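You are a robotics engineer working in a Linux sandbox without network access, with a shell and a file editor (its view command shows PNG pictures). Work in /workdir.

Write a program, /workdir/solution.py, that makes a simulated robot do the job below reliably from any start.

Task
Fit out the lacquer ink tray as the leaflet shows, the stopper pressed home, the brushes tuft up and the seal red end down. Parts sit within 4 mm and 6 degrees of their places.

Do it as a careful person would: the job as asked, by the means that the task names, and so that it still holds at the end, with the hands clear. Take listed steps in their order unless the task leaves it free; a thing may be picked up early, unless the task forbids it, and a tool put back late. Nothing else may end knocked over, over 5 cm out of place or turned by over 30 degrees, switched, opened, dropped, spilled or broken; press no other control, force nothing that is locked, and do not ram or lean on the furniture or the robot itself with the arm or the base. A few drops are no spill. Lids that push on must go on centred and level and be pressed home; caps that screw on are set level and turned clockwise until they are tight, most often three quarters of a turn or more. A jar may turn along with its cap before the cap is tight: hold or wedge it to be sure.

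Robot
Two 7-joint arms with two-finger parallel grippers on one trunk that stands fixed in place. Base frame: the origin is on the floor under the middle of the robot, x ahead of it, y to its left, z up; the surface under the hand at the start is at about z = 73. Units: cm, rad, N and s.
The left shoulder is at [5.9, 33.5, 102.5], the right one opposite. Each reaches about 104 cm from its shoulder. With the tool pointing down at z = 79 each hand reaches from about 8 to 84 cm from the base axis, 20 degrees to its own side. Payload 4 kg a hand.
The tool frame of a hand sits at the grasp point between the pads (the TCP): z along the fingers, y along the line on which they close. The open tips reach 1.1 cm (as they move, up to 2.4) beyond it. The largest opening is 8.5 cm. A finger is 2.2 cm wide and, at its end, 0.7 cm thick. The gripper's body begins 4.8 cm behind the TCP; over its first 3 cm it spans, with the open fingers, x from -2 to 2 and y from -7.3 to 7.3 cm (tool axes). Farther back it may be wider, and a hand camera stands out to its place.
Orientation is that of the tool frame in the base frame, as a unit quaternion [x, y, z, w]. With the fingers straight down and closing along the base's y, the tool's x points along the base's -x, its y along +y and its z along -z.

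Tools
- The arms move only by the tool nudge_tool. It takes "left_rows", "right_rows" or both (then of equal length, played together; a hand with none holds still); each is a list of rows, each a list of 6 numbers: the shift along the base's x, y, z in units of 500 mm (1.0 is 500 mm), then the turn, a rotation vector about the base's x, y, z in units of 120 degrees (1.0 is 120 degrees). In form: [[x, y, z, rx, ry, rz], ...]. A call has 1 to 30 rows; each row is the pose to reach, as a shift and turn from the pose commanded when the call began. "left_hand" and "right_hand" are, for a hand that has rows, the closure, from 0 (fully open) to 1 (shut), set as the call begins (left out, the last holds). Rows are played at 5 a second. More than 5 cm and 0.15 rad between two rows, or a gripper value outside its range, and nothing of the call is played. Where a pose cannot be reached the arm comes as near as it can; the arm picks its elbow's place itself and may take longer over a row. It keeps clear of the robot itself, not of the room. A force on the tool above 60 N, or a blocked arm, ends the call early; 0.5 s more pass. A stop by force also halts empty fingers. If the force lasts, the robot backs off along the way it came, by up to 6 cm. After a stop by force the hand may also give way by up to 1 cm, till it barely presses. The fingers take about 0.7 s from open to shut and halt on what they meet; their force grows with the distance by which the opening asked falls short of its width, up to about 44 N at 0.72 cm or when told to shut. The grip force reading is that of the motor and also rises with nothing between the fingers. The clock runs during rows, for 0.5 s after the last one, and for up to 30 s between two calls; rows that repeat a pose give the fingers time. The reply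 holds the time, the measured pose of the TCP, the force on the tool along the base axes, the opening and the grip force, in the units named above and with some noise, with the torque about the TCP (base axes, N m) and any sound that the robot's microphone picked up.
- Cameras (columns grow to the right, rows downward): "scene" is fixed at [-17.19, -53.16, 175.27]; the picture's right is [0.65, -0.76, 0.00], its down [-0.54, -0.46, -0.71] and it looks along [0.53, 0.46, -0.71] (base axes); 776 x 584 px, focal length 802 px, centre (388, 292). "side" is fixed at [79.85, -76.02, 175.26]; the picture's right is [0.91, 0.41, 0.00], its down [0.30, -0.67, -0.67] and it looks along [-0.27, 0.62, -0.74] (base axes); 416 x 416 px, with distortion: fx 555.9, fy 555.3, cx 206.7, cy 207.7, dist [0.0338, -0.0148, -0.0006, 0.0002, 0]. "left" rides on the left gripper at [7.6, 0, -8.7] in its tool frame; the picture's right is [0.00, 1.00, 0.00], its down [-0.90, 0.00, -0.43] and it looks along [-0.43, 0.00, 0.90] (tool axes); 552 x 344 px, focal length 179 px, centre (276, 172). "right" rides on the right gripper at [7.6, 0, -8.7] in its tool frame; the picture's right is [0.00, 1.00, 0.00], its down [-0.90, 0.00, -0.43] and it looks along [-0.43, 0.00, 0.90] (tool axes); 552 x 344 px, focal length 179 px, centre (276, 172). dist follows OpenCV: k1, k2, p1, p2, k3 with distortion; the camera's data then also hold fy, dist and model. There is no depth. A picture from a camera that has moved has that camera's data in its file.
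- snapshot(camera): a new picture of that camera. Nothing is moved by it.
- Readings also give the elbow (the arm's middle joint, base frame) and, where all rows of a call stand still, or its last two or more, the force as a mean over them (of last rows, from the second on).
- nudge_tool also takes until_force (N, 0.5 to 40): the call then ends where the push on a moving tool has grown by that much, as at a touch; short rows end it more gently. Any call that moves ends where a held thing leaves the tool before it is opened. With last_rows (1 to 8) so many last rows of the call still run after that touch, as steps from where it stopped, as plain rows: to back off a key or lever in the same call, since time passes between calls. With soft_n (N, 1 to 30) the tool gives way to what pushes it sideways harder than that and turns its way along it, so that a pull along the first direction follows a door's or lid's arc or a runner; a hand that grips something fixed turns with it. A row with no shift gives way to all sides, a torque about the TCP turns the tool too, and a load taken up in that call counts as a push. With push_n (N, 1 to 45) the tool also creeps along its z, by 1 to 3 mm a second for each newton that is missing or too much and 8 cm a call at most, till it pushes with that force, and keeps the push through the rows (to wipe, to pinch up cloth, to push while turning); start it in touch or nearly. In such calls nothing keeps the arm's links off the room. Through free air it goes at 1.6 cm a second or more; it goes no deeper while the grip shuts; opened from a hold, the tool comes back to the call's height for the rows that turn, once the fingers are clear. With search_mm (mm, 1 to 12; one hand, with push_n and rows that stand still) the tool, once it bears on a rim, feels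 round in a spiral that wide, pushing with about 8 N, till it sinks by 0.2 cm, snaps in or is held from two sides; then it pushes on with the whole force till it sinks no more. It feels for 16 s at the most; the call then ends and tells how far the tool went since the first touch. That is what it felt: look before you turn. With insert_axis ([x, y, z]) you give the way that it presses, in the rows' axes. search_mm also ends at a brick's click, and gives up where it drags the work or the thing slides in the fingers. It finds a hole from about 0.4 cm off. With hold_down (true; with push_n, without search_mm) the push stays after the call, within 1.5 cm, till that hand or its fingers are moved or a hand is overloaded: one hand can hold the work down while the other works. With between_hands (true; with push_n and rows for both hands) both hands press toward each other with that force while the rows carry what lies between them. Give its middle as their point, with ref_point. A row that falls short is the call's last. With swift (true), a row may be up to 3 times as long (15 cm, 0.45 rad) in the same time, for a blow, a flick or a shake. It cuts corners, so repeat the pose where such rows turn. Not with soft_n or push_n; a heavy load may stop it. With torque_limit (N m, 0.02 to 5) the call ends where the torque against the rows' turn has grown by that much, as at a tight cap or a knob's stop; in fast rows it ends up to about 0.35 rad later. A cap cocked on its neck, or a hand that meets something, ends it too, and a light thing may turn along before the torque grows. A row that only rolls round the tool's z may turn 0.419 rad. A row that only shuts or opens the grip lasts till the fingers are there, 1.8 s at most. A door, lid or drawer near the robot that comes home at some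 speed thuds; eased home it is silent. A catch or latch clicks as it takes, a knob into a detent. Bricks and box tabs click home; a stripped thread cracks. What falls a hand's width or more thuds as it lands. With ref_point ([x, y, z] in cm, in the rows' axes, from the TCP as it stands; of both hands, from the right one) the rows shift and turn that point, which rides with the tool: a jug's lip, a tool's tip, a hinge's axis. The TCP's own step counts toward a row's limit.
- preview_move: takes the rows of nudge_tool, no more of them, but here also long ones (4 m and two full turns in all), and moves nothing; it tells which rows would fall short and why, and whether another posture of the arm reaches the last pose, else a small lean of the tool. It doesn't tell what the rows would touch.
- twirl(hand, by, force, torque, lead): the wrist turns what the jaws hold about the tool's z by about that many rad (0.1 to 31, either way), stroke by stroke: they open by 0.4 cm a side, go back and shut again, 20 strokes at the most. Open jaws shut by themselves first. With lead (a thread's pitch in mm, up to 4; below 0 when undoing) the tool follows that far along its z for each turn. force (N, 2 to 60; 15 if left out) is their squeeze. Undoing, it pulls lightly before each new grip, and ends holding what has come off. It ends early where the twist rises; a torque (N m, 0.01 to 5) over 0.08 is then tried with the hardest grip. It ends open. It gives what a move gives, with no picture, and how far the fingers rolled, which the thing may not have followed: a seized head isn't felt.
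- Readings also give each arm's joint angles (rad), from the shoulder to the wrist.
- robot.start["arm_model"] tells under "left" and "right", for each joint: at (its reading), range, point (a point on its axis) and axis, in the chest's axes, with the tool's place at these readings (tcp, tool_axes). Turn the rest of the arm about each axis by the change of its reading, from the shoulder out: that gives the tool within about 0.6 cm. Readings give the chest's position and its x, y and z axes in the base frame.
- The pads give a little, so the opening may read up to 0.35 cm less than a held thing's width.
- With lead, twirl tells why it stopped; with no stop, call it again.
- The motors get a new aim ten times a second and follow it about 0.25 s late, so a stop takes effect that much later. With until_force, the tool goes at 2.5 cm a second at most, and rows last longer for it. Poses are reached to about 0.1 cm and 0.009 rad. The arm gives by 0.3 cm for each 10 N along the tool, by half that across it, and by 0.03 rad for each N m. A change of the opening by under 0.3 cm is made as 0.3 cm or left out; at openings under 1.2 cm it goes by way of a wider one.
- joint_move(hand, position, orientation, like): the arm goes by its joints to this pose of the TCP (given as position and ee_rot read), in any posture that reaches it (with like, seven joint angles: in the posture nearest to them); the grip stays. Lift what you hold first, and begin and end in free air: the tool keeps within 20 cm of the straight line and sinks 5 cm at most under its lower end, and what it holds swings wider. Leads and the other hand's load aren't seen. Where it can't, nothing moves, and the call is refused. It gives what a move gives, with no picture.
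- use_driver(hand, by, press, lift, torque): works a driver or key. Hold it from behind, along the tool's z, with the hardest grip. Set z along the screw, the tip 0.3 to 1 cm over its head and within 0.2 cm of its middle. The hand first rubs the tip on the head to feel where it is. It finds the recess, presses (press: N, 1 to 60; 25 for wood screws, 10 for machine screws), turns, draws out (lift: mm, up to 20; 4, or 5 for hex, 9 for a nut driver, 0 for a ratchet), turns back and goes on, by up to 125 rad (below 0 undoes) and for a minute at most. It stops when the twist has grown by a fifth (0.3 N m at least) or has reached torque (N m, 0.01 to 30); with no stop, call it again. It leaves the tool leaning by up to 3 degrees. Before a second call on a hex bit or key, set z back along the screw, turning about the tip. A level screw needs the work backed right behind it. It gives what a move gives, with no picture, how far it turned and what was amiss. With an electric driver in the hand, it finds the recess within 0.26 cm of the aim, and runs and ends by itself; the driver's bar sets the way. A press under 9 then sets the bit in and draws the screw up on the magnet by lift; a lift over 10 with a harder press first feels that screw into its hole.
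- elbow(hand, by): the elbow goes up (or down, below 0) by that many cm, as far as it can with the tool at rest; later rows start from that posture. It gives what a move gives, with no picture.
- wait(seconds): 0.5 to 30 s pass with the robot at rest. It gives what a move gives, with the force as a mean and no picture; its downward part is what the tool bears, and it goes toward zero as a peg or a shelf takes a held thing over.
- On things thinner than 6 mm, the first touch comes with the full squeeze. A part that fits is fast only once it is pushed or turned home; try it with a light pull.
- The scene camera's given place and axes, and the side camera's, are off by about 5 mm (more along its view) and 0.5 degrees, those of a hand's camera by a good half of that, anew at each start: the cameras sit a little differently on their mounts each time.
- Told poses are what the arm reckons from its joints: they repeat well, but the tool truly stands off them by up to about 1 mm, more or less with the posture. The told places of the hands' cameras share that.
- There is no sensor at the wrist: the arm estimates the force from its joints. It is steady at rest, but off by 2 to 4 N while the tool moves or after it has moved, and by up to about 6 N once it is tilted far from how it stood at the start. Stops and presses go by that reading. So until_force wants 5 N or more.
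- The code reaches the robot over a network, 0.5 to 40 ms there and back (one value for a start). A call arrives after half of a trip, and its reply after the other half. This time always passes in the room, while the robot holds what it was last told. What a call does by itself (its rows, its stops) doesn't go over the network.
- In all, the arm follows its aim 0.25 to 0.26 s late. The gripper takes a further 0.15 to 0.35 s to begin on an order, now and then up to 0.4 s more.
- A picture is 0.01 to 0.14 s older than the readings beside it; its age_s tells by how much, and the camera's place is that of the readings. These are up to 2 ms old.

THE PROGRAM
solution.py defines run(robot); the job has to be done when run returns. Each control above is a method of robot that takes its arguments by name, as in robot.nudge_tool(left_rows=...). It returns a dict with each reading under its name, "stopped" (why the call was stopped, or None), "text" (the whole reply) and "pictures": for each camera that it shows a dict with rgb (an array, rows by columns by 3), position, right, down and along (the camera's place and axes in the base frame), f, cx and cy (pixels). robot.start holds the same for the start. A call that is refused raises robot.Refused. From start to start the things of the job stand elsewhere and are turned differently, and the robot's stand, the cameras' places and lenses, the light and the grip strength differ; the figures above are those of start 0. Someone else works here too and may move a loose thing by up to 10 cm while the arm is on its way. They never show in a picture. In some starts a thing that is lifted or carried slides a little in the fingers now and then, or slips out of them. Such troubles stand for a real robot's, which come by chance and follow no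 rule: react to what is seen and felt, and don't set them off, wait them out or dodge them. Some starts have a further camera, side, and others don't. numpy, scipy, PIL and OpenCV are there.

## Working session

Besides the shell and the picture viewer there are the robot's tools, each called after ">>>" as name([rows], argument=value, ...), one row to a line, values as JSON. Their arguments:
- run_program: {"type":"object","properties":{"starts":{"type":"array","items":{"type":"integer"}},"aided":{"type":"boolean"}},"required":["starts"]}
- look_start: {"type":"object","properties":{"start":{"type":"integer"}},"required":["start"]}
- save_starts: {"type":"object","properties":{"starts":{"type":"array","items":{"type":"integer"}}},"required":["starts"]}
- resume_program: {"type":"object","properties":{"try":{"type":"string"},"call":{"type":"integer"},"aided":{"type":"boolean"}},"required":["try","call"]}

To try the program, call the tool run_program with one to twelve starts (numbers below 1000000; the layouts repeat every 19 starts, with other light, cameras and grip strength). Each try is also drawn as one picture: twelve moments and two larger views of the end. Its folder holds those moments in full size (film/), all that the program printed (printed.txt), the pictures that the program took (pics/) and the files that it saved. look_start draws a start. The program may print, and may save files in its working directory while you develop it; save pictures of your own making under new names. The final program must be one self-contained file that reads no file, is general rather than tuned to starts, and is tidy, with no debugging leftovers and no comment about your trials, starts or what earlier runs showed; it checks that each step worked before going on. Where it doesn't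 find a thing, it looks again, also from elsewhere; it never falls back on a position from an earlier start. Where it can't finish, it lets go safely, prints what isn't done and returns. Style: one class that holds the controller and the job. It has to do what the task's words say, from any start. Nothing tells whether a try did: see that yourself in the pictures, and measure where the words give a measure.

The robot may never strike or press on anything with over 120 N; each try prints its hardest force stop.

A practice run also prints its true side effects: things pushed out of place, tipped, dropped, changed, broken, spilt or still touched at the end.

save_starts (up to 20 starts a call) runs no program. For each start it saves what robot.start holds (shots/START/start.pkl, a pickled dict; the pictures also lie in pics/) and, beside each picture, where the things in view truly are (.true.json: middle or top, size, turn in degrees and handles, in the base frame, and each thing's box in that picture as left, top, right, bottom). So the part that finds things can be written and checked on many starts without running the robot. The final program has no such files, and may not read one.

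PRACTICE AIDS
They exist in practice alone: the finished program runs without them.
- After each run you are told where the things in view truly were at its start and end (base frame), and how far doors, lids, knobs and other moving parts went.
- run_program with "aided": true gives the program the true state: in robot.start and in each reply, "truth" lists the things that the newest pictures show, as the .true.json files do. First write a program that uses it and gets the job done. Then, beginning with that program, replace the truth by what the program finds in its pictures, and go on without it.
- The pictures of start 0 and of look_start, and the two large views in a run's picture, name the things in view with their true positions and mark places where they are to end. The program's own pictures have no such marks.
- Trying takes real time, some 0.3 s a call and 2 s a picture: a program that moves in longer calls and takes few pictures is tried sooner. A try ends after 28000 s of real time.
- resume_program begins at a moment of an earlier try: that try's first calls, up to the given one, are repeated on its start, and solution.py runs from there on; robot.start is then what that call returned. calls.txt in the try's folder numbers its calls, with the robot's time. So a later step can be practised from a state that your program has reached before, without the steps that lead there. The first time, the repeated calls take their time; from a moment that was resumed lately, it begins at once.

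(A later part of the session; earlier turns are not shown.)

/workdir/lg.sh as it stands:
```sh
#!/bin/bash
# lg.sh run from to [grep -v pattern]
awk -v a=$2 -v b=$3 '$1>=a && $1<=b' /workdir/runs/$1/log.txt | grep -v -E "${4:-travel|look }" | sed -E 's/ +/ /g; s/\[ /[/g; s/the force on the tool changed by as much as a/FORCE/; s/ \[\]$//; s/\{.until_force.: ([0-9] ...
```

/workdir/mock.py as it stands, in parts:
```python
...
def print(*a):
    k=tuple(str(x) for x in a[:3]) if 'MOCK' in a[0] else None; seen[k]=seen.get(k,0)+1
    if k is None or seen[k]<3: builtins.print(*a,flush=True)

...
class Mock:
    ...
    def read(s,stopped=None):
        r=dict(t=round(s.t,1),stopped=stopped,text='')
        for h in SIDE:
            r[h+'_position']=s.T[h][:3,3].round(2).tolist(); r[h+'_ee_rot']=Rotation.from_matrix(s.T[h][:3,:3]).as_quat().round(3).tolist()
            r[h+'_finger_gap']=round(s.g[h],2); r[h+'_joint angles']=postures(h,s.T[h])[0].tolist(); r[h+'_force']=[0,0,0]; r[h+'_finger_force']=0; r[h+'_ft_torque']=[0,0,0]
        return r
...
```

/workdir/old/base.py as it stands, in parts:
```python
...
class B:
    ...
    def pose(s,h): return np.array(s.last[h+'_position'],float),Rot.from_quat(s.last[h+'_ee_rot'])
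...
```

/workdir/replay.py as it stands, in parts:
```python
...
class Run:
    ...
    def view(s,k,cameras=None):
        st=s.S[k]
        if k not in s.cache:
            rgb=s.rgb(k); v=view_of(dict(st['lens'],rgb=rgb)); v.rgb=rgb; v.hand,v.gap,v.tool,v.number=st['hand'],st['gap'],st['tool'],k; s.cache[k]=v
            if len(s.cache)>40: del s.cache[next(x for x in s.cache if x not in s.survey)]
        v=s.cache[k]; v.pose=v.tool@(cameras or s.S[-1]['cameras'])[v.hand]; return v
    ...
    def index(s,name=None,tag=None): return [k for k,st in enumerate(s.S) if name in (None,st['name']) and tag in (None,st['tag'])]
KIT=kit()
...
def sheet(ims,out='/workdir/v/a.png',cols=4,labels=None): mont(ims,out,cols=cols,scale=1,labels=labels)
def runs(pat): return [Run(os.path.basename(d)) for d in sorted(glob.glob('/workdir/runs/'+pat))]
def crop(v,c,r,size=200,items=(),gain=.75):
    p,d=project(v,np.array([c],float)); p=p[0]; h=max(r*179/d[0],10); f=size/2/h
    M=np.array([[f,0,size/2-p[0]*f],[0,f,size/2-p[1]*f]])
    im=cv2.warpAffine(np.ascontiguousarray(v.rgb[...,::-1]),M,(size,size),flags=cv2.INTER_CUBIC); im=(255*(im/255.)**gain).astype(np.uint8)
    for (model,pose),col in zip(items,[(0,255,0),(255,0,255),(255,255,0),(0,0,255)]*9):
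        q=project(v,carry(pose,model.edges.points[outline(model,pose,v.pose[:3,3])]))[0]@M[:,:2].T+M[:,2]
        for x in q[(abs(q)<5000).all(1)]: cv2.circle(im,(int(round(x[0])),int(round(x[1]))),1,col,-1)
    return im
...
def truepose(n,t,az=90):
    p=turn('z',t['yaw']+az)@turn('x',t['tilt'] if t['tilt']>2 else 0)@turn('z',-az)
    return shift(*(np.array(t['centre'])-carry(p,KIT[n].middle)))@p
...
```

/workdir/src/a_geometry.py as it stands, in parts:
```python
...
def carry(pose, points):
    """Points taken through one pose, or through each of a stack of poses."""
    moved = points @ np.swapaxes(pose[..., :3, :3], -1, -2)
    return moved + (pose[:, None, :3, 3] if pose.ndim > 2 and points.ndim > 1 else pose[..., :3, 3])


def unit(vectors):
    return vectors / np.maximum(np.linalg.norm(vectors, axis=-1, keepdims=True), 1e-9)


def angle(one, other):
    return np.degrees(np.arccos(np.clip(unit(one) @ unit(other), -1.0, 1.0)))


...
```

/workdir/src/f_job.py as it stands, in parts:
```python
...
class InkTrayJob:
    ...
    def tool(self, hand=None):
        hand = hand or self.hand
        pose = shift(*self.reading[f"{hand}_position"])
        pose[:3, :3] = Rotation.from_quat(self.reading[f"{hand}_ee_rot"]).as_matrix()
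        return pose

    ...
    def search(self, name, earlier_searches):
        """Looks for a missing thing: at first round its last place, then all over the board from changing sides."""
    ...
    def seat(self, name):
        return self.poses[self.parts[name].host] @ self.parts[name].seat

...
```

>>> run_program(starts=[61,69,71,74,57,59,73,75], aided=true)

```text
start 61: the program ran to its end; ended at 1009 s after 562 calls; force stops 0; side effects: none; picture: runs/019_start61/film.png
truly, at the start (base frame, cm): short divider middle [55.0, -8.0, 74.6], turned -90.0 degrees; long divider middle [60.3, -15.7, 74.6], turned 93.0 degrees; purple inkstone middle [37.5, 8.5, 75.1], turned -90.0 degrees; ink stick rest middle [35.0, 19.6, 75.1], turned -32.0 degrees; vermilion ink stick middle [54.0, 12.1, 74.9], turned -71.0 degrees; copper water dropper middle [50.4, 21.7, 75.6], turned -13.0 degrees; seal paste pot middle [47.6, -39.7, 75.1], turned 82.0 degrees; blue porcelain lid middle [37.9, -40.5, 75.2], turned -95.0 degrees; walnut brush stand middle [40.0, -23.0, 75.7], turned -90.0 degrees; bamboo writing brush middle [55.0, -25.0, 83.8], turned -90.0 degrees; black writing brush middle [55.0, -31.0, 83.0], turned -90.0 degrees; red writing brush middle [55.0, -37.0, 82.1], turned -90.0 degrees; green stone seal middle [32.6, -29.0, 77.0], turned -131.0 degrees; brass stopper middle [50.1, 4.4, 74.6], turned 145.0 degrees; lacquer ink tray middle [41.0, -8.0, 74.9], turned -90.0 degrees; ink kit board middle [45.0, -8.0, 75.0], turned -90.0 degrees
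truly, at the end (base frame, cm): short divider middle [43.5, -5.6, 75.2], turned -90.0 degrees; long divider middle [41.0, -5.6, 75.2], turned 0.0 degrees; purple inkstone middle [37.9, -8.8, 75.7], turned -90.0 degrees; ink stick rest middle [37.8, -2.3, 75.7], turned -90.0 degrees; vermilion ink stick middle [37.7, -2.3, 77.1], turned -90.0 degrees; copper water dropper middle [46.8, -8.9, 76.2], turned -90.0 degrees; seal paste pot middle [46.8, -2.5, 75.7], turned 126.0 degrees; blue porcelain lid middle [46.7, -2.5, 77.7], turned -81.0 degrees; walnut brush stand middle [41.0, -14.5, 76.3], turned -90.0 degrees; bamboo writing brush middle [47.2, -14.5, 84.9], turned -75.0 degrees; black writing brush middle [43.0, -14.4, 84.1], turned -16.0 degrees; red writing brush middle [38.9, -14.4, 83.2], turned 75.0 degrees; green stone seal middle [34.7, -14.4, 78.5], turned 0.0 degrees; brass stopper middle [46.8, -8.8, 78.4], turned -69.0 degrees; striped cloth middle [46.5, 41.3, 75.7], its own corners [[56.4, 46.1, 74.8], [59.6, 41.6, 74.4], [37.5, 29.5, 73.0], [36.9, 46.4, 73.0]], 29% lying open; cloth box middle [40.0, 76.5, 75.5], turned -90.0 degrees
The ink tray is fitted out.
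23 events, t 1008.6 cpu 198

start 69: the program ran to its end; ended at 859 s after 497 calls; force stops 0; side effects: none; picture: runs/019_start69/film.png
truly, at the start (base frame, cm): short divider middle [64.7, -22.3, 74.6], turned -98.0 degrees; long divider middle [64.0, 2.0, 74.6], turned -90.0 degrees; purple inkstone middle [35.6, 21.9, 75.1], turned 95.0 degrees; ink stick rest middle [41.0, 32.8, 75.1], turned -66.0 degrees; vermilion ink stick middle [52.5, 19.9, 74.6], turned -19.0 degrees; copper water dropper middle [45.6, 16.2, 75.6], turned -9.0 degrees; seal paste pot middle [38.5, -24.9, 75.1], turned 150.0 degrees; blue porcelain lid middle [47.0, -30.1, 75.2], turned -178.0 degrees; walnut brush stand middle [43.1, -12.0, 75.7], turned -80.0 degrees; bamboo writing brush middle [60.0, -15.0, 83.8], turned -90.0 degrees; black writing brush middle [60.0, -21.0, 83.0], turned -90.0 degrees; red writing brush middle [60.0, -27.0, 82.1], turned -90.0 degrees; green stone seal middle [64.4, -10.0, 77.0], turned -82.0 degrees; brass stopper middle [57.7, 17.0, 74.6], turned -170.0 degrees; lacquer ink tray middle [46.0, 2.0, 74.9], turned -90.0 degrees; ink kit board middle [50.0, 2.0, 75.0], turned -90.0 degrees
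truly, at the end (base frame, cm): short divider middle [48.6, 4.2, 75.2], turned -90.0 degrees; long divider middle [46.1, 4.2, 75.2], turned 0.0 degrees; purple inkstone middle [43.0, 0.8, 75.7], turned -90.0 degrees; ink stick rest middle [42.8, 7.4, 75.7], turned -91.0 degrees; vermilion ink stick middle [42.9, 7.4, 77.1], turned -91.0 degrees; copper water dropper middle [51.9, 0.9, 76.2], turned -89.0 degrees; seal paste pot middle [51.7, 7.4, 75.7], turned -15.0 degrees; blue porcelain lid middle [51.7, 7.4, 77.7], turned -149.0 degrees; walnut brush stand middle [45.9, -4.9, 76.3], turned -90.0 degrees; bamboo writing brush middle [52.1, -4.9, 84.9], turned -60.0 degrees; black writing brush middle [47.9, -4.8, 84.1], turned -29.0 degrees; red writing brush middle [43.8, -4.9, 83.2], turned 85.0 degrees; green stone seal middle [39.5, -4.9, 78.5], turned -90.0 degrees; brass stopper middle [51.9, 1.0, 78.4], turned -45.0 degrees; striped cloth middle [51.5, 51.3, 75.7], its own corners [[61.4, 56.1, 74.8], [64.6, 51.6, 74.4], [42.5, 39.5, 73.0], [41.9, 56.4, 73.0]], 29% lying open
The ink tray is fitted out.
17 events, t 859.4 cpu 168

start 71: the program ran to its end; ended at 905 s after 506 calls; force stops 0; side effects: none; picture: runs/019_start71/film.png
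truly, at the start (base frame, cm): short divider middle [60.0, 2.0, 74.6], turned -90.0 degrees; long divider middle [64.0, 2.0, 74.6], turned -90.0 degrees; purple inkstone middle [42.5, 18.5, 75.1], turned -90.0 degrees; ink stick rest middle [42.5, 28.0, 75.1], turned -90.0 degrees; vermilion ink stick middle [31.4, 29.0, 74.1], turned -7.0 degrees; copper water dropper middle [56.2, 23.4, 75.6], turned 54.0 degrees; seal paste pot middle [37.6, -32.4, 74.8], turned -101.0 degrees; blue porcelain lid middle [49.3, -29.8, 75.2], turned -169.0 degrees; walnut brush stand middle [42.3, -19.7, 75.7], turned -120.0 degrees; bamboo writing brush middle [60.0, -15.0, 83.8], turned -90.0 degrees; black writing brush middle [60.0, -21.0, 83.0], turned -90.0 degrees; red writing brush middle [60.0, -27.0, 82.1], turned -90.0 degrees; green stone seal middle [64.2, -27.7, 77.0], turned 158.0 degrees; brass stopper middle [66.8, 33.7, 73.9], turned 9.0 degrees; lacquer ink tray middle [46.0, 2.0, 74.9], turned -90.0 degrees; ink kit board middle [50.0, 2.0, 75.0], turned -90.0 degrees
truly, at the end (base frame, cm): short divider middle [48.6, 4.3, 75.2], turned -90.0 degrees; long divider middle [46.1, 4.3, 75.2], turned 0.0 degrees; purple inkstone middle [42.8, 1.1, 75.7], turned -90.0 degrees; ink stick rest middle [42.8, 7.5, 75.7], turned -90.0 degrees; vermilion ink stick middle [42.9, 7.5, 77.1], turned -90.0 degrees; copper water dropper middle [51.7, 1.0, 76.2], turned -89.0 degrees; seal paste pot middle [51.8, 7.5, 75.7], turned -14.0 degrees; blue porcelain lid middle [51.8, 7.6, 77.7], turned -140.0 degrees; walnut brush stand middle [45.9, -4.6, 76.3], turned -90.0 degrees; bamboo writing brush middle [52.1, -4.6, 84.9], turned -75.0 degrees; black writing brush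 middle [48.0, -4.6, 84.1], turned 45.0 degrees; red writing brush middle [43.7, -4.7, 83.2], turned 75.0 degrees; green stone seal middle [39.5, -4.6, 78.5], turned -90.0 degrees; brass stopper middle [51.7, 1.2, 78.4], turned -152.0 degrees; striped cloth middle [51.5, 51.3, 75.7], its own corners [[61.4, 56.1, 74.8], [64.6, 51.6, 74.4], [42.5, 39.5, 73.0], [41.9, 56.4, 73.0]], 29% lying open
The ink tray is fitted out.
23 events, t 905.1 cpu 183

start 74: the program ran to its end; ended at 886 s after 522 calls; force stops 0; side effects: none; picture: runs/019_start74/film.png
truly, at the start (base frame, cm): short divider middle [64.8, 3.7, 74.6], turned -73.0 degrees; long divider middle [65.3, -20.6, 74.6], turned -87.0 degrees; purple inkstone middle [42.5, 3.5, 75.1], turned -90.0 degrees; ink stick rest middle [42.5, 13.0, 75.1], turned -90.0 degrees; vermilion ink stick middle [54.4, 6.2, 75.2], turned -111.0 degrees; copper water dropper middle [54.0, 13.9, 75.6], turned -90.0 degrees; seal paste pot middle [32.8, -39.2, 74.9], turned 73.0 degrees; blue porcelain lid middle [41.4, -36.8, 75.2], turned -78.0 degrees; walnut brush stand middle [47.2, -28.4, 75.7], turned 77.0 degrees; bamboo writing brush middle [60.0, -30.0, 83.8], turned -90.0 degrees; black writing brush middle [60.0, -36.0, 83.0], turned -90.0 degrees; red writing brush middle [60.0, -42.0, 82.1], turned -90.0 degrees; green stone seal middle [45.2, -47.9, 76.1], turned -6.0 degrees; brass stopper middle [59.4, 11.2, 74.6], turned -8.0 degrees; lacquer ink tray middle [46.0, -13.0, 74.9], turned -90.0 degrees; ink kit board middle [50.0, -13.0, 75.0], turned -90.0 degrees
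truly, at the end (base frame, cm): short divider middle [48.5, -10.6, 75.2], turned -90.0 degrees; long divider middle [46.0, -10.6, 75.2], turned 0.0 degrees; purple inkstone middle [42.9, -13.8, 75.7], turned -90.0 degrees; ink stick rest middle [42.7, -7.4, 75.7], turned -90.0 degrees; vermilion ink stick middle [42.6, -7.4, 77.1], turned -89.0 degrees; copper water dropper middle [51.7, -14.0, 76.2], turned -90.0 degrees; seal paste pot middle [51.8, -7.3, 75.7], turned 40.0 degrees; blue porcelain lid middle [51.8, -7.3, 77.7], turned -64.0 degrees; walnut brush stand middle [46.0, -19.4, 76.3], turned -90.0 degrees; bamboo writing brush middle [52.3, -19.4, 84.9], turned -90.0 degrees; black writing brush middle [48.1, -19.4, 84.1], turned -45.0 degrees; red writing brush middle [43.9, -19.4, 83.2], turned 91.0 degrees; green stone seal middle [39.8, -19.4, 78.5], turned -1.0 degrees; brass stopper middle [51.7, -13.8, 78.4], turned 99.0 degrees; striped cloth middle [51.5, 36.3, 75.7], its own corners [[61.4, 41.1, 74.8], [64.6, 36.6, 74.4], [42.5, 24.5, 73.0], [41.9, 41.4, 73.0]], 29% lying open; cloth box middle [45.0, 71.5, 75.5], turned -90.0 degrees
The ink tray is fitted out.
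19 events, t 886.3 cpu 197

start 57: the program ran to its end; ended at 772 s after 429 calls; force stops 0; side effects: none; picture: runs/019_start57/film.png
truly, at the start (base frame, cm): short divider middle [65.0, 7.0, 74.6], turned -90.0 degrees; long divider middle [69.0, 7.0, 74.6], turned -90.0 degrees; purple inkstone middle [42.8, 23.3, 75.1], turned 104.0 degrees; ink stick rest middle [54.9, 26.5, 75.1], turned -26.0 degrees; vermilion ink stick middle [68.5, 27.2, 74.6], turned -150.0 degrees; copper water dropper middle [60.9, 38.8, 75.6], turned 118.0 degrees; seal paste pot middle [47.0, -19.0, 75.1], turned 77.0 degrees; blue porcelain lid middle [71.9, -19.2, 74.9], turned -88.0 degrees; walnut brush stand middle [50.0, -8.0, 75.7], turned -90.0 degrees; bamboo writing brush middle [65.0, -10.0, 83.8], turned -90.0 degrees; black writing brush middle [65.0, -16.0, 83.0], turned -90.0 degrees; red writing brush middle [65.0, -22.0, 82.1], turned -90.0 degrees; green stone seal middle [57.2, -21.2, 77.0], turned -158.0 degrees; brass stopper middle [69.3, 38.1, 74.6], turned 3.0 degrees; lacquer ink tray middle [51.0, 7.0, 74.9], turned -90.0 degrees; ink kit board middle [55.0, 7.0, 75.0], turned -90.0 degrees
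truly, at the end (base frame, cm): short divider middle [53.5, 9.2, 75.2], turned -90.0 degrees; long divider middle [51.0, 9.3, 75.2], turned 0.0 degrees; purple inkstone middle [47.9, 6.1, 75.7], turned -89.0 degrees; ink stick rest middle [47.8, 12.4, 75.7], turned -90.0 degrees; vermilion ink stick middle [47.9, 12.4, 77.1], turned -90.0 degrees; copper water dropper middle [56.7, 6.0, 76.2], turned -90.0 degrees; seal paste pot middle [56.7, 12.4, 75.7], turned 92.0 degrees; blue porcelain lid middle [56.6, 12.4, 77.7], turned -41.0 degrees; walnut brush stand middle [51.1, 0.4, 76.3], turned -90.0 degrees; bamboo writing brush middle [57.5, 0.5, 84.9], turned -45.0 degrees; black writing brush middle [53.1, 0.4, 84.1], turned -45.0 degrees; red writing brush middle [49.0, 0.4, 83.2], turned 105.0 degrees; green stone seal middle [44.8, 0.4, 78.5], turned 0.0 degrees; brass stopper middle [56.7, 6.1, 78.4], turned -97.0 degrees; striped cloth middle [56.5, 56.3, 75.7], its own corners [[66.4, 61.1, 74.8], [69.6, 56.6, 74.4], [47.5, 44.5, 73.0], [46.9, 61.4, 73.0]], 29% lying open
The ink tray is fitted out.
13 events, t 771.6 cpu 153

start 59: the program ran to its end; ended at 826 s after 475 calls; force stops 0; side effects: none; picture: runs/019_start59/film.png
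truly, at the start (base frame, cm): short divider middle [60.0, 2.0, 74.6], turned -90.0 degrees; long divider middle [57.9, 5.9, 74.6], turned -92.0 degrees; purple inkstone middle [45.9, 16.9, 75.1], turned -73.0 degrees; ink stick rest middle [41.3, 31.7, 75.1], turned 22.0 degrees; vermilion ink stick middle [61.0, 22.1, 75.0], turned 163.0 degrees; copper water dropper middle [51.5, 30.4, 75.6], turned -176.0 degrees; seal paste pot middle [46.7, -19.6, 75.1], turned -6.0 degrees; blue porcelain lid middle [40.7, -29.1, 75.2], turned -32.0 degrees; walnut brush stand middle [45.0, -13.0, 75.7], turned -90.0 degrees; bamboo writing brush middle [60.0, -15.0, 83.8], turned -90.0 degrees; black writing brush middle [60.0, -21.0, 83.0], turned -90.0 degrees; red writing brush middle [60.0, -27.0, 82.1], turned -90.0 degrees; green stone seal middle [65.6, -11.7, 77.0], turned -179.0 degrees; brass stopper middle [62.7, 32.6, 74.6], turned 105.0 degrees; ink kit board middle [50.0, 2.0, 75.0], turned -90.0 degrees; lacquer ink tray middle [46.0, 2.0, 74.9], turned -90.0 degrees
truly, at the end (base frame, cm): short divider middle [48.5, 4.4, 75.2], turned -90.0 degrees; long divider middle [45.9, 4.5, 75.2], turned 0.0 degrees; purple inkstone middle [42.7, 1.3, 75.7], turned -89.0 degrees; ink stick rest middle [42.8, 7.6, 75.7], turned -90.0 degrees; vermilion ink stick middle [42.9, 7.6, 77.1], turned -90.0 degrees; copper water dropper middle [51.6, 1.2, 76.2], turned -90.0 degrees; seal paste pot middle [51.8, 7.6, 75.7], turned -22.0 degrees; blue porcelain lid middle [51.8, 7.6, 77.7], turned -17.0 degrees; walnut brush stand middle [45.9, -4.4, 76.3], turned -90.0 degrees; bamboo writing brush middle [52.2, -4.4, 84.9], turned -75.0 degrees; black writing brush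 middle [48.0, -4.4, 84.1], turned -60.0 degrees; red writing brush middle [43.7, -4.4, 83.2], turned 76.0 degrees; green stone seal middle [39.6, -4.3, 78.5], turned -1.0 degrees; brass stopper middle [51.6, 1.3, 78.4], turned -107.0 degrees; striped cloth middle [51.5, 51.3, 75.7], its own corners [[61.4, 56.1, 74.8], [64.6, 51.6, 74.4], [42.5, 39.5, 73.0], [41.9, 56.4, 73.0]], 29% lying open
The ink tray is fitted out.
10 events, t 826.3 cpu 164

start 73: the program ran to its end; ended at 1003 s after 514 calls; force stops 0; side effects: none; picture: runs/019_start73/film.png
truly, at the start (base frame, cm): short divider middle [61.4, -16.2, 74.6], turned -87.0 degrees; long divider middle [69.0, 2.0, 74.6], turned -90.0 degrees; purple inkstone middle [42.3, 17.9, 75.1], turned -75.0 degrees; ink stick rest middle [44.8, 31.3, 75.1], turned 148.0 degrees; vermilion ink stick middle [65.3, 16.5, 75.0], turned -37.0 degrees; copper water dropper middle [56.5, 31.0, 75.6], turned -90.0 degrees; seal paste pot middle [43.5, -20.5, 75.1], turned -90.0 degrees; blue porcelain lid middle [53.8, -27.8, 75.2], turned 138.0 degrees; walnut brush stand middle [50.0, -13.0, 75.7], turned -90.0 degrees; bamboo writing brush middle [65.0, -15.0, 83.8], turned -90.0 degrees; black writing brush middle [65.0, -21.0, 83.0], turned -90.0 degrees; red writing brush middle [65.0, -27.0, 82.1], turned -90.0 degrees; green stone seal middle [66.1, -35.0, 73.8], turned 179.0 degrees; brass stopper middle [54.9, 13.3, 74.6], turned -132.0 degrees; lacquer ink tray middle [51.0, 2.0, 74.9], turned -90.0 degrees; ink kit board middle [55.0, 2.0, 75.0], turned -90.0 degrees
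truly, at the end (base frame, cm): short divider middle [53.6, 4.4, 75.2], turned -90.0 degrees; long divider middle [51.1, 4.4, 75.2], turned 0.0 degrees; purple inkstone middle [47.8, 1.2, 75.7], turned -90.0 degrees; ink stick rest middle [47.7, 7.6, 75.7], turned 89.0 degrees; vermilion ink stick middle [47.8, 7.6, 77.1], turned -91.0 degrees; copper water dropper middle [56.7, 1.1, 76.2], turned -90.0 degrees; seal paste pot middle [56.7, 7.7, 75.7], turned -61.0 degrees; blue porcelain lid middle [56.6, 7.8, 77.7], turned 155.0 degrees; walnut brush stand middle [51.0, -4.5, 76.3], turned -89.0 degrees; bamboo writing brush middle [57.3, -4.5, 84.9], turned -100.0 degrees; black writing brush middle [53.1, -4.5, 84.1], turned -60.0 degrees; red writing brush middle [48.9, -4.5, 83.2], turned -74.0 degrees; green stone seal middle [44.7, -4.6, 78.5], turned -180.0 degrees; brass stopper middle [50.4, 23.0, 75.1], turned 136.0 degrees; striped cloth middle [56.5, 51.3, 75.7], its own corners [[66.4, 56.1, 74.8], [69.6, 51.6, 74.4], [47.5, 39.5, 73.0], [46.9, 56.4, 73.0]], 29% lying open
Not done: stopper
18 events, t 1002.9 cpu 229

start 75: the program ran to its end; ended at 852 s after 468 calls; force stops 0; side effects: none; picture: runs/019_start75/film.png
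truly, at the start (base frame, cm): short divider middle [70.0, 2.0, 74.6], turned -90.0 degrees; long divider middle [74.0, 2.0, 74.6], turned -90.0 degrees; purple inkstone middle [45.6, 19.8, 75.1], turned 91.0 degrees; ink stick rest middle [50.2, 29.5, 75.1], turned -72.0 degrees; vermilion ink stick middle [66.8, 22.4, 75.0], turned 118.0 degrees; copper water dropper middle [67.0, 30.5, 75.6], turned -46.0 degrees; seal paste pot middle [53.1, -27.0, 75.1], turned 106.0 degrees; blue porcelain lid middle [62.2, -26.4, 75.2], turned 10.0 degrees; walnut brush stand middle [55.0, -13.0, 75.7], turned -90.0 degrees; bamboo writing brush middle [70.0, -15.0, 83.8], turned -90.0 degrees; black writing brush middle [70.0, -21.0, 83.0], turned -90.0 degrees; red writing brush middle [70.0, -27.0, 82.1], turned -90.0 degrees; green stone seal middle [45.2, -25.9, 77.0], turned 1.0 degrees; brass stopper middle [44.2, 14.6, 74.6], turned -157.0 degrees; lacquer ink tray middle [56.0, 2.0, 74.9], turned -90.0 degrees; ink kit board middle [60.0, 2.0, 75.0], turned -90.0 degrees
truly, at the end (base frame, cm): short divider middle [58.5, 4.3, 75.2], turned -90.0 degrees; long divider middle [56.1, 4.4, 75.2], turned 0.0 degrees; purple inkstone middle [52.9, 1.2, 75.7], turned -90.0 degrees; ink stick rest middle [52.7, 7.6, 75.7], turned -90.0 degrees; vermilion ink stick middle [52.7, 7.6, 77.1], turned -90.0 degrees; copper water dropper middle [61.7, 1.1, 76.2], turned -89.0 degrees; seal paste pot middle [61.9, 7.5, 75.7], turned 123.0 degrees; blue porcelain lid middle [61.8, 7.5, 77.7], turned 37.0 degrees; walnut brush stand middle [56.1, -4.4, 76.3], turned -90.0 degrees; bamboo writing brush middle [62.4, -4.5, 84.9], turned -90.0 degrees; black writing brush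 middle [58.1, -4.4, 84.1], turned -75.0 degrees; red writing brush middle [53.9, -4.4, 83.2], turned 104.0 degrees; green stone seal middle [49.8, -4.4, 78.5], turned -1.0 degrees; brass stopper middle [61.7, 1.3, 78.4], turned -139.0 degrees; striped cloth middle [61.5, 51.3, 75.7], its own corners [[71.4, 56.1, 74.8], [74.6, 51.6, 74.4], [52.5, 39.5, 73.0], [51.9, 56.4, 73.0]], 29% lying open
The ink tray is fitted out.
15 events, t 852.5 cpu 169
```

```bash
cd /workdir; for d in runs/019_*; do echo "== $d"; grep -v "slid .* brush" $d/events.txt | cut -c1-90 | tr '\n' ';' | sed -E 's/ +/ /g'; echo; done
```

```text
== runs/019_start57
120 FAIL long divider it slipped from the fingers;122 search long divider 0;178 probes long divider 3;333 no sweep lid held ;333 no sweep lid held ;373 set down stopper;383 no sweep stopper ;526 no sweep bamboo brush ;
== runs/019_start59
133 unseated long divider;365 set down stopper;664 unseated red brush;683 unseated red brush;775 probes seal 2;
== runs/019_start61
0 no sweep ;0 no sweep ;128 search long divider 0;148 search long divider 1;420 set down stopper;510 FAIL ink stick it slipped from the fingers;512 search ink stick 0;756 slid seal [-0. -0.01 -0.03] -3.5;775 slid seal [-0. -0. 0.01] -0.1;800 slid seal [-0. 0. 0.02] 0.2;805 slid seal [-0. -0. 0.02] 0.3;816 slid seal [0. 0. 0.02] 0.2;822 probes seal 12;822 FAIL seal it does not go in;824 set down seal;840 search tray 0;874 search stand 0;934 slid seal [-0.01 -0. -0.02] -0.8;935 slid seal [-0.07 -0. 0.13] 1.9;
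== runs/019_start69
93 set down short divider;183 probes long divider 2;316 slid dropper [-0.01 0.03 0.55] 0.2;381 set down stopper;596 probes black brush 2;658 unseated red brush;666 unseated red brush;800 unseated red brush;814 unseated red brush;847 probes red brush 2;
== runs/019_start71
0 no sweep ;0 no sweep ;53 search seal 0;136 probes short divider 2;169 probes long divider 2;386 FAIL stopper the fingers did not close on it;387 search stopper 0;419 set down stopper;451 slid stopper [ 0.03 -0.01 0.04] -0.9;520 set down ink stick;520 no sweep ink stick held ;753 unseated red brush;761 unseated red brush;855 unseated red brush;864 unseated red brush;
== runs/019_start73
144 probes long divider 2;305 FAIL lid it slipped from the fingers;306 search lid 0;340 slid lid [ 0.04 -0.01 0.63] -0.8;377 set down stopper;380 FAIL stopper it slipped from the fingers;382 search stopper 0;474 FAIL stopper it does not stay in its place;541 FAIL stopper it does not stay in its place;606 FAIL stopper it does not stay in its place;646 FAIL stopper the fingers did not close on it;647 GAVE UP stopper;770 unseated bamboo brush;780 unseated bamboo brush;
== runs/019_start74
0 no sweep ;0 no sweep ;233 FAIL pot it slipped from the fingers;234 search pot 0;368 set down stopper;371 slid stopper [ 0.01 -0.03 0.18] 0.0;661 slid seal [-0.01 -0.03 -0. ] -2.4;677 slid seal [-0.02 0. 0.02] -0.2;696 slid seal [-0.03 -0. 0.02] -0.4;721 probes seal 12;721 FAIL seal it does not go in;722 set down seal;733 search tray 0;778 search stand 0;838 slid seal [ 0.04 -0.03 0.03] 0.6;
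== runs/019_start75
148 probes long divider 2;260 FAIL pot it slipped from the fingers;262 search pot 0;367 FAIL lid it slipped from the fingers;368 search lid 0;430 no sweep stopper ;704 unseated red brush;715 unseated red brush;785 slid seal [ 0.05 -0.04 0.1 ] 0.4;
```

```bash
cd /workdir && W=175 ./lg.sh 019_start73 365 480 "look |trim|travel|resolve"
```

```text
 368 track stopper True [0.44 0.44 0.45 0.44 0.44] err [-0.07 0.02 0.02] yaw 0.0 tilt 94.0/94
 368 take stopper left cost 3.6 lean 4 gap 3.08 grasp [1.43 -1.48 1.19] [-0.5 0.87 -0. ] err [-0.07 0.02 0.02] yaw 0.0 tilt 94.0/94
 374 nudge l u8 [54.85 13.89 76.59] F [-1.3, 0.9, -0.2] gap 3.12 0.1
 377 held 2.43 37.8 [0.5, 2.2, -1.8]
 377 !! set down stopper
 380 nudge l {} [50.55 23.16 78.68] F [-0.1, 2.4, -0.5] gap 0.0 28.7 the held thing left the tool; the commanded p
 380 !! FAIL stopper it slipped from the fingers
 382 === attempt stopper
 382 !! search stopper 0
 390 find stopper 2 q 0.43 m 14 err [-0.07 -0.05 -0.02] yaw 0.0 tilt 0.0/180
 396 track stopper True [0.45 0.45 0.45 0.45 0.45] err [0.16 0.46 -0.45] yaw 0.0 tilt 94.0/180
 406 track stopper True [0.42 0.25 0.25 0.42 0.42 0.25] err [-0.24 -0.16 -0.01] yaw 0.0 tilt 0.0/180
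 412 track stopper True [0.51 0.5 0.51 0.5 0.5 ] err [-0.35 -0.48 -0.46] yaw 0.0 tilt 94.0/180
 421 track stopper True [0.53 0.52 0.53 0.52 0.52] err [-0.1 -0.05 -0. ] yaw 0.0 tilt 0.0/180
 427 track stopper True [0.46 0.24 0.24 0.46 0.46 0.24] err [-0.02 0.55 -0.46] yaw 0.0 tilt 94.0/180
 436 track stopper True [0.43 0.24 0.24 0.43 0.43 0.24] err [-0.21 -0.09 -0.01] yaw 0.0 tilt 0.0/180
 442 track stopper True [0.42 0.53 0.54 0.53 0.53] err [-0.49 -0.45 -0.45] yaw 0.0 tilt 94.0/180
 451 track stopper True [0.53 0.53 0.53 0.53 0.53] err [-0.1 -0.06 -0.02] yaw 0.0 tilt 0.0/180
 459 track stopper True [0.48 0.2 0.2 0.48 0.48 0.2 ] err [-0.57 0.31 -0.46] yaw 0.0 tilt 94.0/180
 468 track stopper True [0.44 0.26 0.26 0.44 0.44 0.26] err [-0.02 -0.11 -0.01] yaw 0.0 tilt 0.0/180
 474 track stopper True [0.52 0.53 0.52 0.53 0.53] err [-0.37 -0.55 -0.45] yaw 0.0 tilt 94.0/180
 474 !! FAIL stopper it does not stay in its place
 477 === attempt stopper
```

```bash
cd /workdir && W=160 ./lg.sh 019_start74 645 690 "look |travel|resolve"; echo; W=160 ./lg.sh 019_start71 738 790 "look |travel|resolve|trim"
```

```text
 651 track seal True [0.65 0.66 0.66 0.66 0.66] err [0. 0.05 -0.02] yaw -1.3 tilt 0.0/0
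 651 take seal right cost 1.7 lean 30 gap 3.2 grasp [1.63 0. 5.48] [-0.5 0. -0.87] err [0. 0.05 -0.02] yaw -1.3 tilt 0.0/0
 651 trim 0.20 0 -5 -2 2 0 0 -7
 654 nudge r u8 [44.93 -49.48 78.41] F [0.2, -1.9, 3.4] gap 3.23 0.1
 654 trim 0.14 0 7 2 4 -1 0 4
 656 held 1.6 38.2 [-0.6, -0.8, 0.5]
 661 load [] [-0.01 -0.03 -0. ] [-0.02 -2.41 -0.1 ] err [-0.16 -0.13 -0.04] yaw -0.4 tilt 2.4/0
 661 !! slid seal [-0.01 -0.03 -0. ] -2.4
 661 seat [0.87 0.87] [-0.03 0.11 0.03] [-0.01 -0.11 -0.3 ] err [-0.12 0.07 -0. ] yaw -0.1 tilt 0.0/0
 662 trim 0.16 1 -10 3 -3 0 2 3
 662 load [] [-0.02 -0.03 0. ] [-0.02 0.42 -0.1 ] err [-0.11 -0.05 -0.06] yaw -0.3 tilt 0.3/2
 662 seat [0.87 0.87] [0.03 0.01 0.01] [-0. -0.01 0.1 ] err [-0.08 0.08 -0. ] yaw -0.0 tilt 0.0/0
 665 trim 0.06 3 -1 -7 -4 3 -3 -3
 666 nudge r u6 [39.58 -20.92 83.38] F [2.8, -0.5, 2.1] gap 1.6 38.0 the force on the tool changed by as much as w
 666 sunk to [-0.09 0.09 2.58]
 667 load [] [-0.02 0. 0.02] [0.02 -0.03 -0.03] err [-0.12 -0.06 -0.04] yaw 0.2 tilt 0.4/2
 667 seat [0.81 0.81] [0. 0.02 0.02] [-0. -0.03 -0.19] err [-0.08 0.08 -0. ] yaw -0.2 tilt 0.0/0
 669 trim 0.06 1 -3 -3 -2 2 -7 1
 670 nudge r u6 [39.71 -21. 83.39] F [-0.4, -0.5, 0.7] gap 1.6 37.9 the force on the tool changed by as much as w
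 670 sunk to [0.05 0.04 2.71]
 672 load [] [-0.02 0. 0.02] [0.02 -0.1 -0.03] err [-0.1 -0.07 -0.02] yaw -0.3 tilt 0.2/3
 672 seat [0.84 0.85] [-0.07 -0.01 0.02] [-0. -0.05 0.17] err [-0.15 0.09 -0. ] yaw -0.0 tilt 0.0/0
 674 trim 0.06 3 -3 1 0 -4 -5 1
 676 nudge r u6 [39.57 -21.13 83.37] F [-0.3, -0.7, 1.2] gap 1.6 38.2 the force on the tool changed by as much as w
 676 sunk to [-0.03 -0.1 2.68]
 677 load [] [-0.02 0. 0.02] [0.02 -0.23 -0.02] err [-0.13 -0.09 -0.01] yaw -0.1 tilt 0.2/3
 677 !! slid seal [-0.02 0. 0.02] -0.2
 677 seat [0.86 0.86] [0.05 0. 0.02] [-0. -0.05 0.1 ] err [-0.1 0.1 -0. ] yaw 0.1 tilt 0.0/0
 679 trim 0.06 1 0 -1 -3 2 5 4
 680 nudge r u6 [39.64 -20.87 83.39] F [0.2, -0.8, 1.0] gap 1.6 38.1 the force on the tool changed by as much as w
 680 sunk to [0.04 0.13 2.72]
 681 load [] [-0.02 0. 0.02] [0.01 -0.06 -0.02] err [-0.16 -0.1 -0.01] yaw 0.1 tilt 0.1/3
 681 seat [0.83 0.83] [-0.03 -0.01 0.02] [-0. -0.06 -0.02] err [-0.12 0.09 -0. ] yaw 0.0 tilt 0.0/0
 684 trim 0.06 3 8 -2 2 -4 10 -1
 686 nudge r u6 [39.47 -21.02 83.35] F [-0.6, 0.5, 0.5] gap 1.6 38.0 the force on the tool changed by as much as w
 686 sunk to [-0.07 0.02 2.67]
 687 load [] [-0.02 0. 0.02] [0.01 -0.07 -0.01] err [-0.08 -0.11 -0. ] yaw 0.0 tilt 0.1/3
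 687 seat [0.85 0.85] [-0.01 0.06 0.03] [-0. -0.07 -0.25] err [-0.13 0.12 -0. ] yaw -0.2 tilt 0.0/0
 688 trim 0.06 1 -1 0 0 3 5 0
 690 nudge r u6 [39.63 -20.93 83.36] F [1.2, -0.7, 0.7] gap 1.6 37.9 the force on the tool changed by as much as w
 690 sunk to [0.08 0.01 2.7 ]

 739 nudge r u6 [43.53 -3.87 83.13] F [1.6, 0.2, 0.7] gap 0.78 38.9 the force on the tool changed by as much as w
 739 sunk to [-0.05 0.03 0.04]
 742 seat [0.77 0.77] [-0.07 0.1 -0.02] [-0.07 0.1 -0.32] err [-0.01 0.13 0.03] yaw -0.1 tilt 0.0/0
 742 seated red brush True [0.57 0.72] misfit 0.71 err [-0.07 0.28 -0.07] yaw 0.0 tilt 0.6/3
 753 seat [0.86 0.86] [0.05 -0.09 0. ] [0.08 -0.05 -0.09] err [0.04 0.04 0.03] yaw -0.2 tilt 0.0/0
 753 seated red brush False [0.43 0.59] misfit 0.77 err [-0.07 0.28 -0.07] yaw 0.0 tilt 0.6/3
 753 !! unseated red brush
 753 === attempt red brush
 761 track red brush True [0.78 0.72 0.78 0.72 0.72] err [0.03 0.05 -0.05] yaw 0.0 tilt 2.8/3
 761 seat [0.89 0.89] [0.01 0.07 -0.03] [-0.04 0.02 0.05] err [0.04 0.1 0.03] yaw -0.1 tilt 0.0/0
 761 seated red brush False [0.57 0.7 ] misfit 0.73 err [0.03 0.05 -0.05] yaw 0.0 tilt 2.8/3
 761 !! unseated red brush
 768 track red brush True [0.74 0.72 0.74 0.72 0.72] err [0.04 0.06 -0.06] yaw 0.0 tilt 2.7/3
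 768 take red brush right cost 1.1 lean 29 gap 2.4000000000000004 grasp [-0.7 0. 7.66] [0.5 0. -0.87] err [0.04 0.06 -0.06] yaw 0.0 tilt 2.7/3
 771 nudge r u8 [43.9 -3.91 83.05] F [2.7, -0.3, -0.3] gap 2.44 0.0
 774 held 0.78 39.1 [1.1, 0.7, -1.6]
 777 load [] [-0.08 0.01 0.03] [-0.04 0. 0.03] err [0.03 -0.08 0.05] yaw 0.0 tilt 0.2/1
 777 !! slid red brush [-0.08 0.01 0.03] 0.0
 777 seat [0.81 0.81] [-0.01 0.07 -0.01] [-0.05 0.05 -0.01] err [0.04 0.07 0.03] yaw -0.1 tilt 0.0/0
 778 load [] [0.03 0.01 -0.01] [-0.06 0. 0.04] err [0.08 0.03 -0.02] yaw 0.0 tilt 0.3/0
 778 !! slid red brush [0.03 0.01 -0.01] 0.0
 778 seat [0.79 0.79] [-0.02 0.04 -0.04] [-0.02 0.11 -0.43] err [0.02 0.09 0.03] yaw -0.6 tilt 0.0/0
 784 nudge r u6 [43.5 -3.76 83.02] F [1.0, 0.3, 0.1] gap 0.78 38.8 the force on the tool changed by as much as w
 784 sunk to [-0.04 -0.04 -0.04]
 786 seat [0.77 0.77] [-0.07 -0.04 -0.03] [-0.07 0.15 0.5 ] err [-0.06 0.07 0.03] yaw -0.1 tilt 0.0/0
 786 seated red brush True [0.69 0.72] misfit 0.36 err [-0.14 0.23 -0.05] yaw 0.0 tilt 0.1/2
```

```bash
cd /workdir && cat > t1.py <<'EOF'
from replay import *
import re
r=Run('019_start73'); ims=[];labels=[]
for k in r.index('stopper')[2:10]:
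    t=r.S[k]['truth']['stopper']; ims.append(crop(r.view(k),t['centre'],2.2,150,[],gain=.7)); labels.append('%d %s'%(k,r.S[k]['tag']))
for r in runs('01[89]_*'):
    k=r.index('seal','insert')[0]; st=r.S[k]; pose=st['tool']@st['grasp']
    ims.append(crop(r.view(k),pose[:3,3]+(0,0,1),2.6,150,[(KIT['seal'],pose)],gain=.7)); labels.append(r.name[9:])
    line=r.name[2:]
    for n in ('bamboo brush','black brush','red brush'):
        line+=' | '+' '.join('%s%d'%(s['tag'][0] if s['name']==n else '.',s['truth'][n]['tilt']) for s in r.S if s['name']==n and s['tag'] in('insert','move','peek') or s is r.S[-1])[-48:]
    print(line); r.cache.clear()
sheet(ims,cols=8,labels=labels)
EOF
./py t1.py; cat t_track.py | head -30
```

```text
8_start45 | p0 i1 i1 m0 p0 p0 .0 | p0 i1 i0 m0 p0 p0 .0 | p0 i0 i0 m0 p0 p0 .0
8_start49 | p0 i0 i0 m1 p1 p0 .0 | p0 i0 i0 m0 p0 p0 .0 | p0 i0 i0 m1 p1 p0 .0
8_start53 | p0 i0 i0 i0 m0 p0 p0 .0 | p0 i0 i1 m0 p0 p0 .0 | p0 p0 p0 p0 i0 i1 m0 p0 p0 .0
8_start58 | p0 i0 i0 i0 m0 p0 p0 .0 | p0 i0 i0 m0 p0 p0 .0 | p0 i0 i0 m0 p0 p0 .0
8_start62 | p0 i0 i0 m0 p0 p0 .0 | p0 i0 i0 m0 p0 p0 .0 | p0 i0 i0 m0 p0 p0 .0
8_start67 | p0 i0 i0 m0 p0 p0 .0 | p0 p0 i0 i0 m0 p0 p0 .0 | p0 i0 i0 m0 p0 p0 .0
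9_start57 | p0 p0 i0 i0 m0 p0 p0 .0 | p0 i0 i0 m0 p0 p0 .0 | p0 i1 i1 m0 p0 p0 .0
9_start59 | p0 i0 i0 m1 p1 p0 .0 | p0 i0 i0 m0 p0 p0 .0 | p0 i0 i0 m2 p2 p2 p2 i0 i0 m0 p0 p0 .0
9_start61 | p0 i0 i0 m0 p0 p0 .0 | p0 i0 i1 m0 p0 p0 .0 | p0 i0 i0 m0 p0 p0 .0
9_start69 | p0 i0 i0 m0 p0 p0 .0 | p0 i0 i0 i0 m0 p0 p0 .0 |  m3 p3 p3 i0 i0 m2 p2 p3 p3 p3 i0 i0 i0 m0 p0 .0
9_start71 | p0 i0 i0 m0 p0 p0 .0 | p0 i0 i0 m0 p0 p0 .0 |  i0 i0 m3 p3 p3 i1 i0 m2 p2 p3 p3 i0 i0 m0 p0 .0
9_start73 | p0 i0 i0 m3 p3 i0 i0 m0 p0 p0 .0 | p0 i0 i0 m0 p0 p0 .0 | p0 i1 i1 m0 p0 p0 .0
9_start74 | p0 i0 i0 m0 p0 p0 .0 | p0 i0 i0 m0 p0 p0 .0 | p0 i0 i0 m1 p1 p0 .0
9_start75 | p0 i0 i0 m0 p0 p0 .0 | p0 i1 i1 m1 p1 p0 .0 | p0 i0 i0 m3 p3 i1 i1 m0 p0 p0 .0
from replay import *
import dev
from multiprocessing import Pool
Q=[]; _q=dev.quality
def q(t,trust=0.): Q.append(t); return _q(t,trust)
dev.quality=q
def one(name):
    r=Run(name); out=[]
    for k,st in enumerate(r.S):
        n=st['name']
        if st['tag'] not in('peek','approach') or not n or (len(sys.argv)>2 and not any(a in n for a in sys.argv[2:])) or n in st['done']: continue
        t=st['truth'].get(n); j=r.job(k); j.missing.discard(n)
        if t is None or np.linalg.norm(carry(j.poses[n],KIT[n].middle)-t['centre'])>4 or j.since[n]>k: continue
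        e0=np.linalg.norm(carry(j.poses[n],KIT[n].middle)-t['centre']); ok=j.track(n); a,b=Q[-1],Q[-2]; moved=j.since[n]!=st['since'][n]; cl=j.resolve(n)
        e=np.linalg.norm(carry(j.poses[n],KIT[n].middle)-t['centre'])
        if not ok or e>.25 or moved or _q(a)<.45 or len(sys.argv)>2: out.append('%s %3d %-4s %-8s %d was %.1f q %.2f/%.2f e %.2f %s%s %s'%(name[-2:],k,st['tag'][:4],n[:8],ok,e0,_q(a),_q(b),a[2]/(a[3]+.1),'M'*int(moved),'?'*int(not cl),err(j.poses[n],n,t)))
    return '\n'.join(out)
with Pool(2) as p:
    for x in p.imap(one,[os.path.basename(d) for d in sorted(glob.glob('runs/'+sys.argv[1]))]): print(x,flush=True)
```

View /workdir/v/a.png

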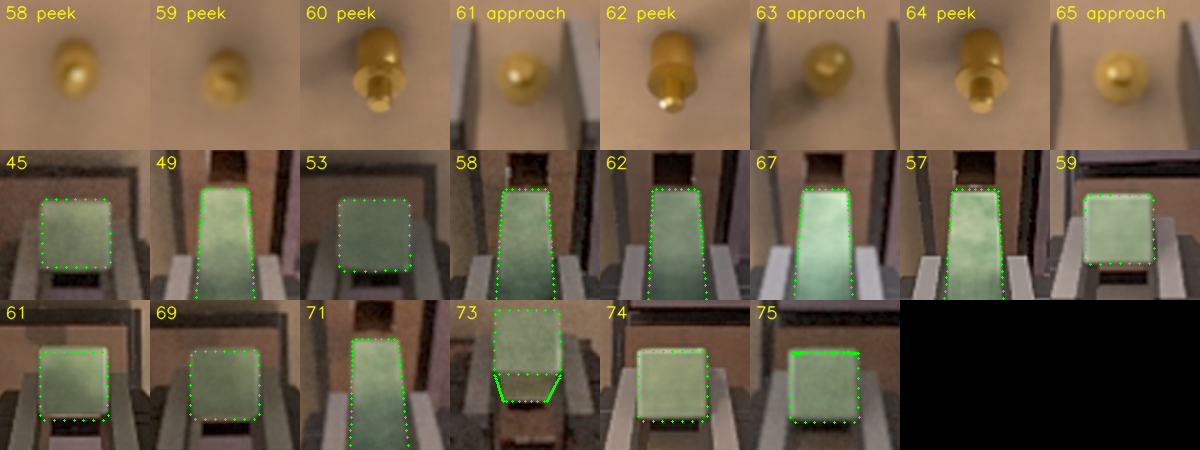

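```bash
cd /workdir && cat > t1.py <<'EOF'
from replay import *
import re
for r in runs('01[89]_*'):
    L=open(r.dir+'/log.txt').read().split('\n')
    for k,st in enumerate(r.S):
        n=st['name']
        if st['tag']!='move' or 'brush' not in n: continue
        i=[i for i,l in enumerate(L) if ' look %d '%k in l][0]
        nud=[l for l in L[i-6:i] if "'until_force': 6.0" in l][-1]; sunk=[l for l in L[i-6:i] if 'sunk' in l][-1]
        F=np.array(eval(re.search(r'F (\[.*?\])',nud).group(1))); T=np.array(eval(re.search(r'T (\[.*?\])',nud).group(1)))
        pos=np.array(re.search(r'\} \[(.*?)\]',nud).group(1).split(),float)
        prev=r.S[k-1]; tool=prev['tool']; fw=unit(tool[:3,2]*(1,1,0)); side=np.cross((0,0,1),fw); B=np.array([fw,side,(0,0,1)])
        t,ts=st['truth'][n],st['truth']['stand']; seat=carry(truepose('stand',ts),KIT[n].seat[:3,3])
        lean=B@(np.array(t['centre'])-seat)
        # where the held brush truly stood at the bottom, against the hole
        held=np.array(prev['truth'][n]['centre'])+pos-tool[:3,3]
        if 'red' in n or t['tilt']: print(r.name[9:],n[:2],prev['hand'][0],'t%d'%t['tilt'],'up' if tool[2,0]>0 else 'dn','lean%d'%angle(tool[:3,2],np.array([0,0,-1.])),'mid',lean[:2],'held',(B@(held-seat))[:2],'F',B@F,'T',B@T, 'stop'*('changed' in nud))
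EOF
./py t1.py
```

```text
45 re r t0 dn lean30 mid [-0.1  -0.03] held [-0.1  -0.04] F [ 0.48  0.13 -0.1 ] T [0.29 0.12 0.22] stop
49 ba r t1 dn lean45 mid [ 0.07 -0.12] held [-0.   -0.05] F [ 0.   -3.01  3.  ] T [0.62 0.29 0.6 ] stop
49 re r t1 dn lean30 mid [-0.17  0.1 ] held [-0.01 -0.  ] F [-0.97 -2.32  1.5 ] T [ 0.28 -0.2   0.34] stop
53 re r t0 dn lean30 mid [-0.  0.] held [-0.04  0.01] F [ 0.31 -1.45  3.4 ] T [0.34 0.19 0.04] stop
58 re r t0 dn lean30 mid [-0.06  0.03] held [0.01 0.01] F [-0.59 -0.24  0.5 ] T [-0.14 -0.07  0.2 ] stop
62 re r t0 dn lean29 mid [ 0.09 -0.05] held [-0.07 -0.1 ] F [ 0.03 -1.75  2.1 ] T [0.1  0.03 0.48] stop
67 re r t0 dn lean29 mid [0.05 0.09] held [-0.    0.08] F [3.83 0.48 4.2 ] T [0.06 0.52 0.04] stop
57 re r t0 dn lean30 mid [-0.  0.] held [0.06 0.02] F [-0.61 -0.46  1.5 ] T [ 0.17  0.21 -0.03] stop
59 ba r t1 dn lean45 mid [-0.09  0.05] held [0. 0.] F [-0.45  2.08  2.9 ] T [-0.07 -0.03 -0.08] stop
59 re r t2 dn lean30 mid [0.01 0.22] held [-0.01 -0.04] F [-0.02  1.97  6.4 ] T [-0.02  0.16 -0.02] stop
59 re r t0 dn lean30 mid [-0.07 -0.07] held [-0.06  0.01] F [0.62 1.63 3.  ] T [ 0.11  0.02 -0.12] stop
61 re r t0 dn lean30 mid [0. 0.] held [-0.1  -0.01] F [0.53 3.38 2.  ] T [-0.28  0.21 -0.13] stop
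69 re r t3 dn lean29 mid [-0.31  0.06] held [-0.05 -0.03] F [-1.42 -2.3   2.  ] T [ 0.22 -0.08  0.17] stop
69 re r t2 dn lean30 mid [0.22 0.11] held [-0.09  0.01] F [-1.34 -2.    1.6 ] T [ 0.37 -0.11  0.2 ] stop
69 re l t0 dn lean29 mid [0. 0.] held [-0.04 -0.03] F [-0.07 -0.78  2.4 ] T [0.02 0.12 0.4 ] stop
71 re r t3 dn lean30 mid [0.15 0.26] held [-0.06  0.09] F [0.62 1.49 0.7 ] T [-0.19  0.32  0.19] stop
71 re r t2 dn lean29 mid [ 0.31 -0.06] held [-0.1  -0.05] F [0.24 1.02 0.1 ] T [-0.11  0.12  0.17] stop
71 re l t0 dn lean29 mid [-0.14 -0.  ] held [-0.05  0.04] F [-0.5   2.33  1.5 ] T [-0.11 -0.21 -0.13] stop
73 ba r t3 dn lean30 mid [-0.14 -0.48] held [0.06 0.02] F [-0.49 -0.27  1.1 ] T [-0.12 -0.13 -0.03] stop
73 re r t0 dn lean30 mid [0. 0.] held [-0.02  0.02] F [0.08 1.92 3.3 ] T [-0.53 -0.03 -0.35] stop
74 re r t1 dn lean30 mid [-0.14 -0.04] held [ 0.12 -0.03] F [ 1.98 -1.37  0.5 ] T [ 0.29  0.38 -0.07] stop
75 bl r t1 dn lean30 mid [ 0.07 -0.07] held [-0.13  0.01] F [0.28 0.71 1.5 ] T [-0.19 -0.19  0.  ] stop
75 re r t3 dn lean29 mid [ 0.21 -0.24] held [-0.08 -0.04] F [-0.34 -0.38  1.4 ] T [-0.05 -0.18  0.01] stop
75 re r t0 dn lean30 mid [0. 0.] held [-0.01 -0.04] F [-0.05 -0.09  2.7 ] T [-0.09 -0.    0.01] stop
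```

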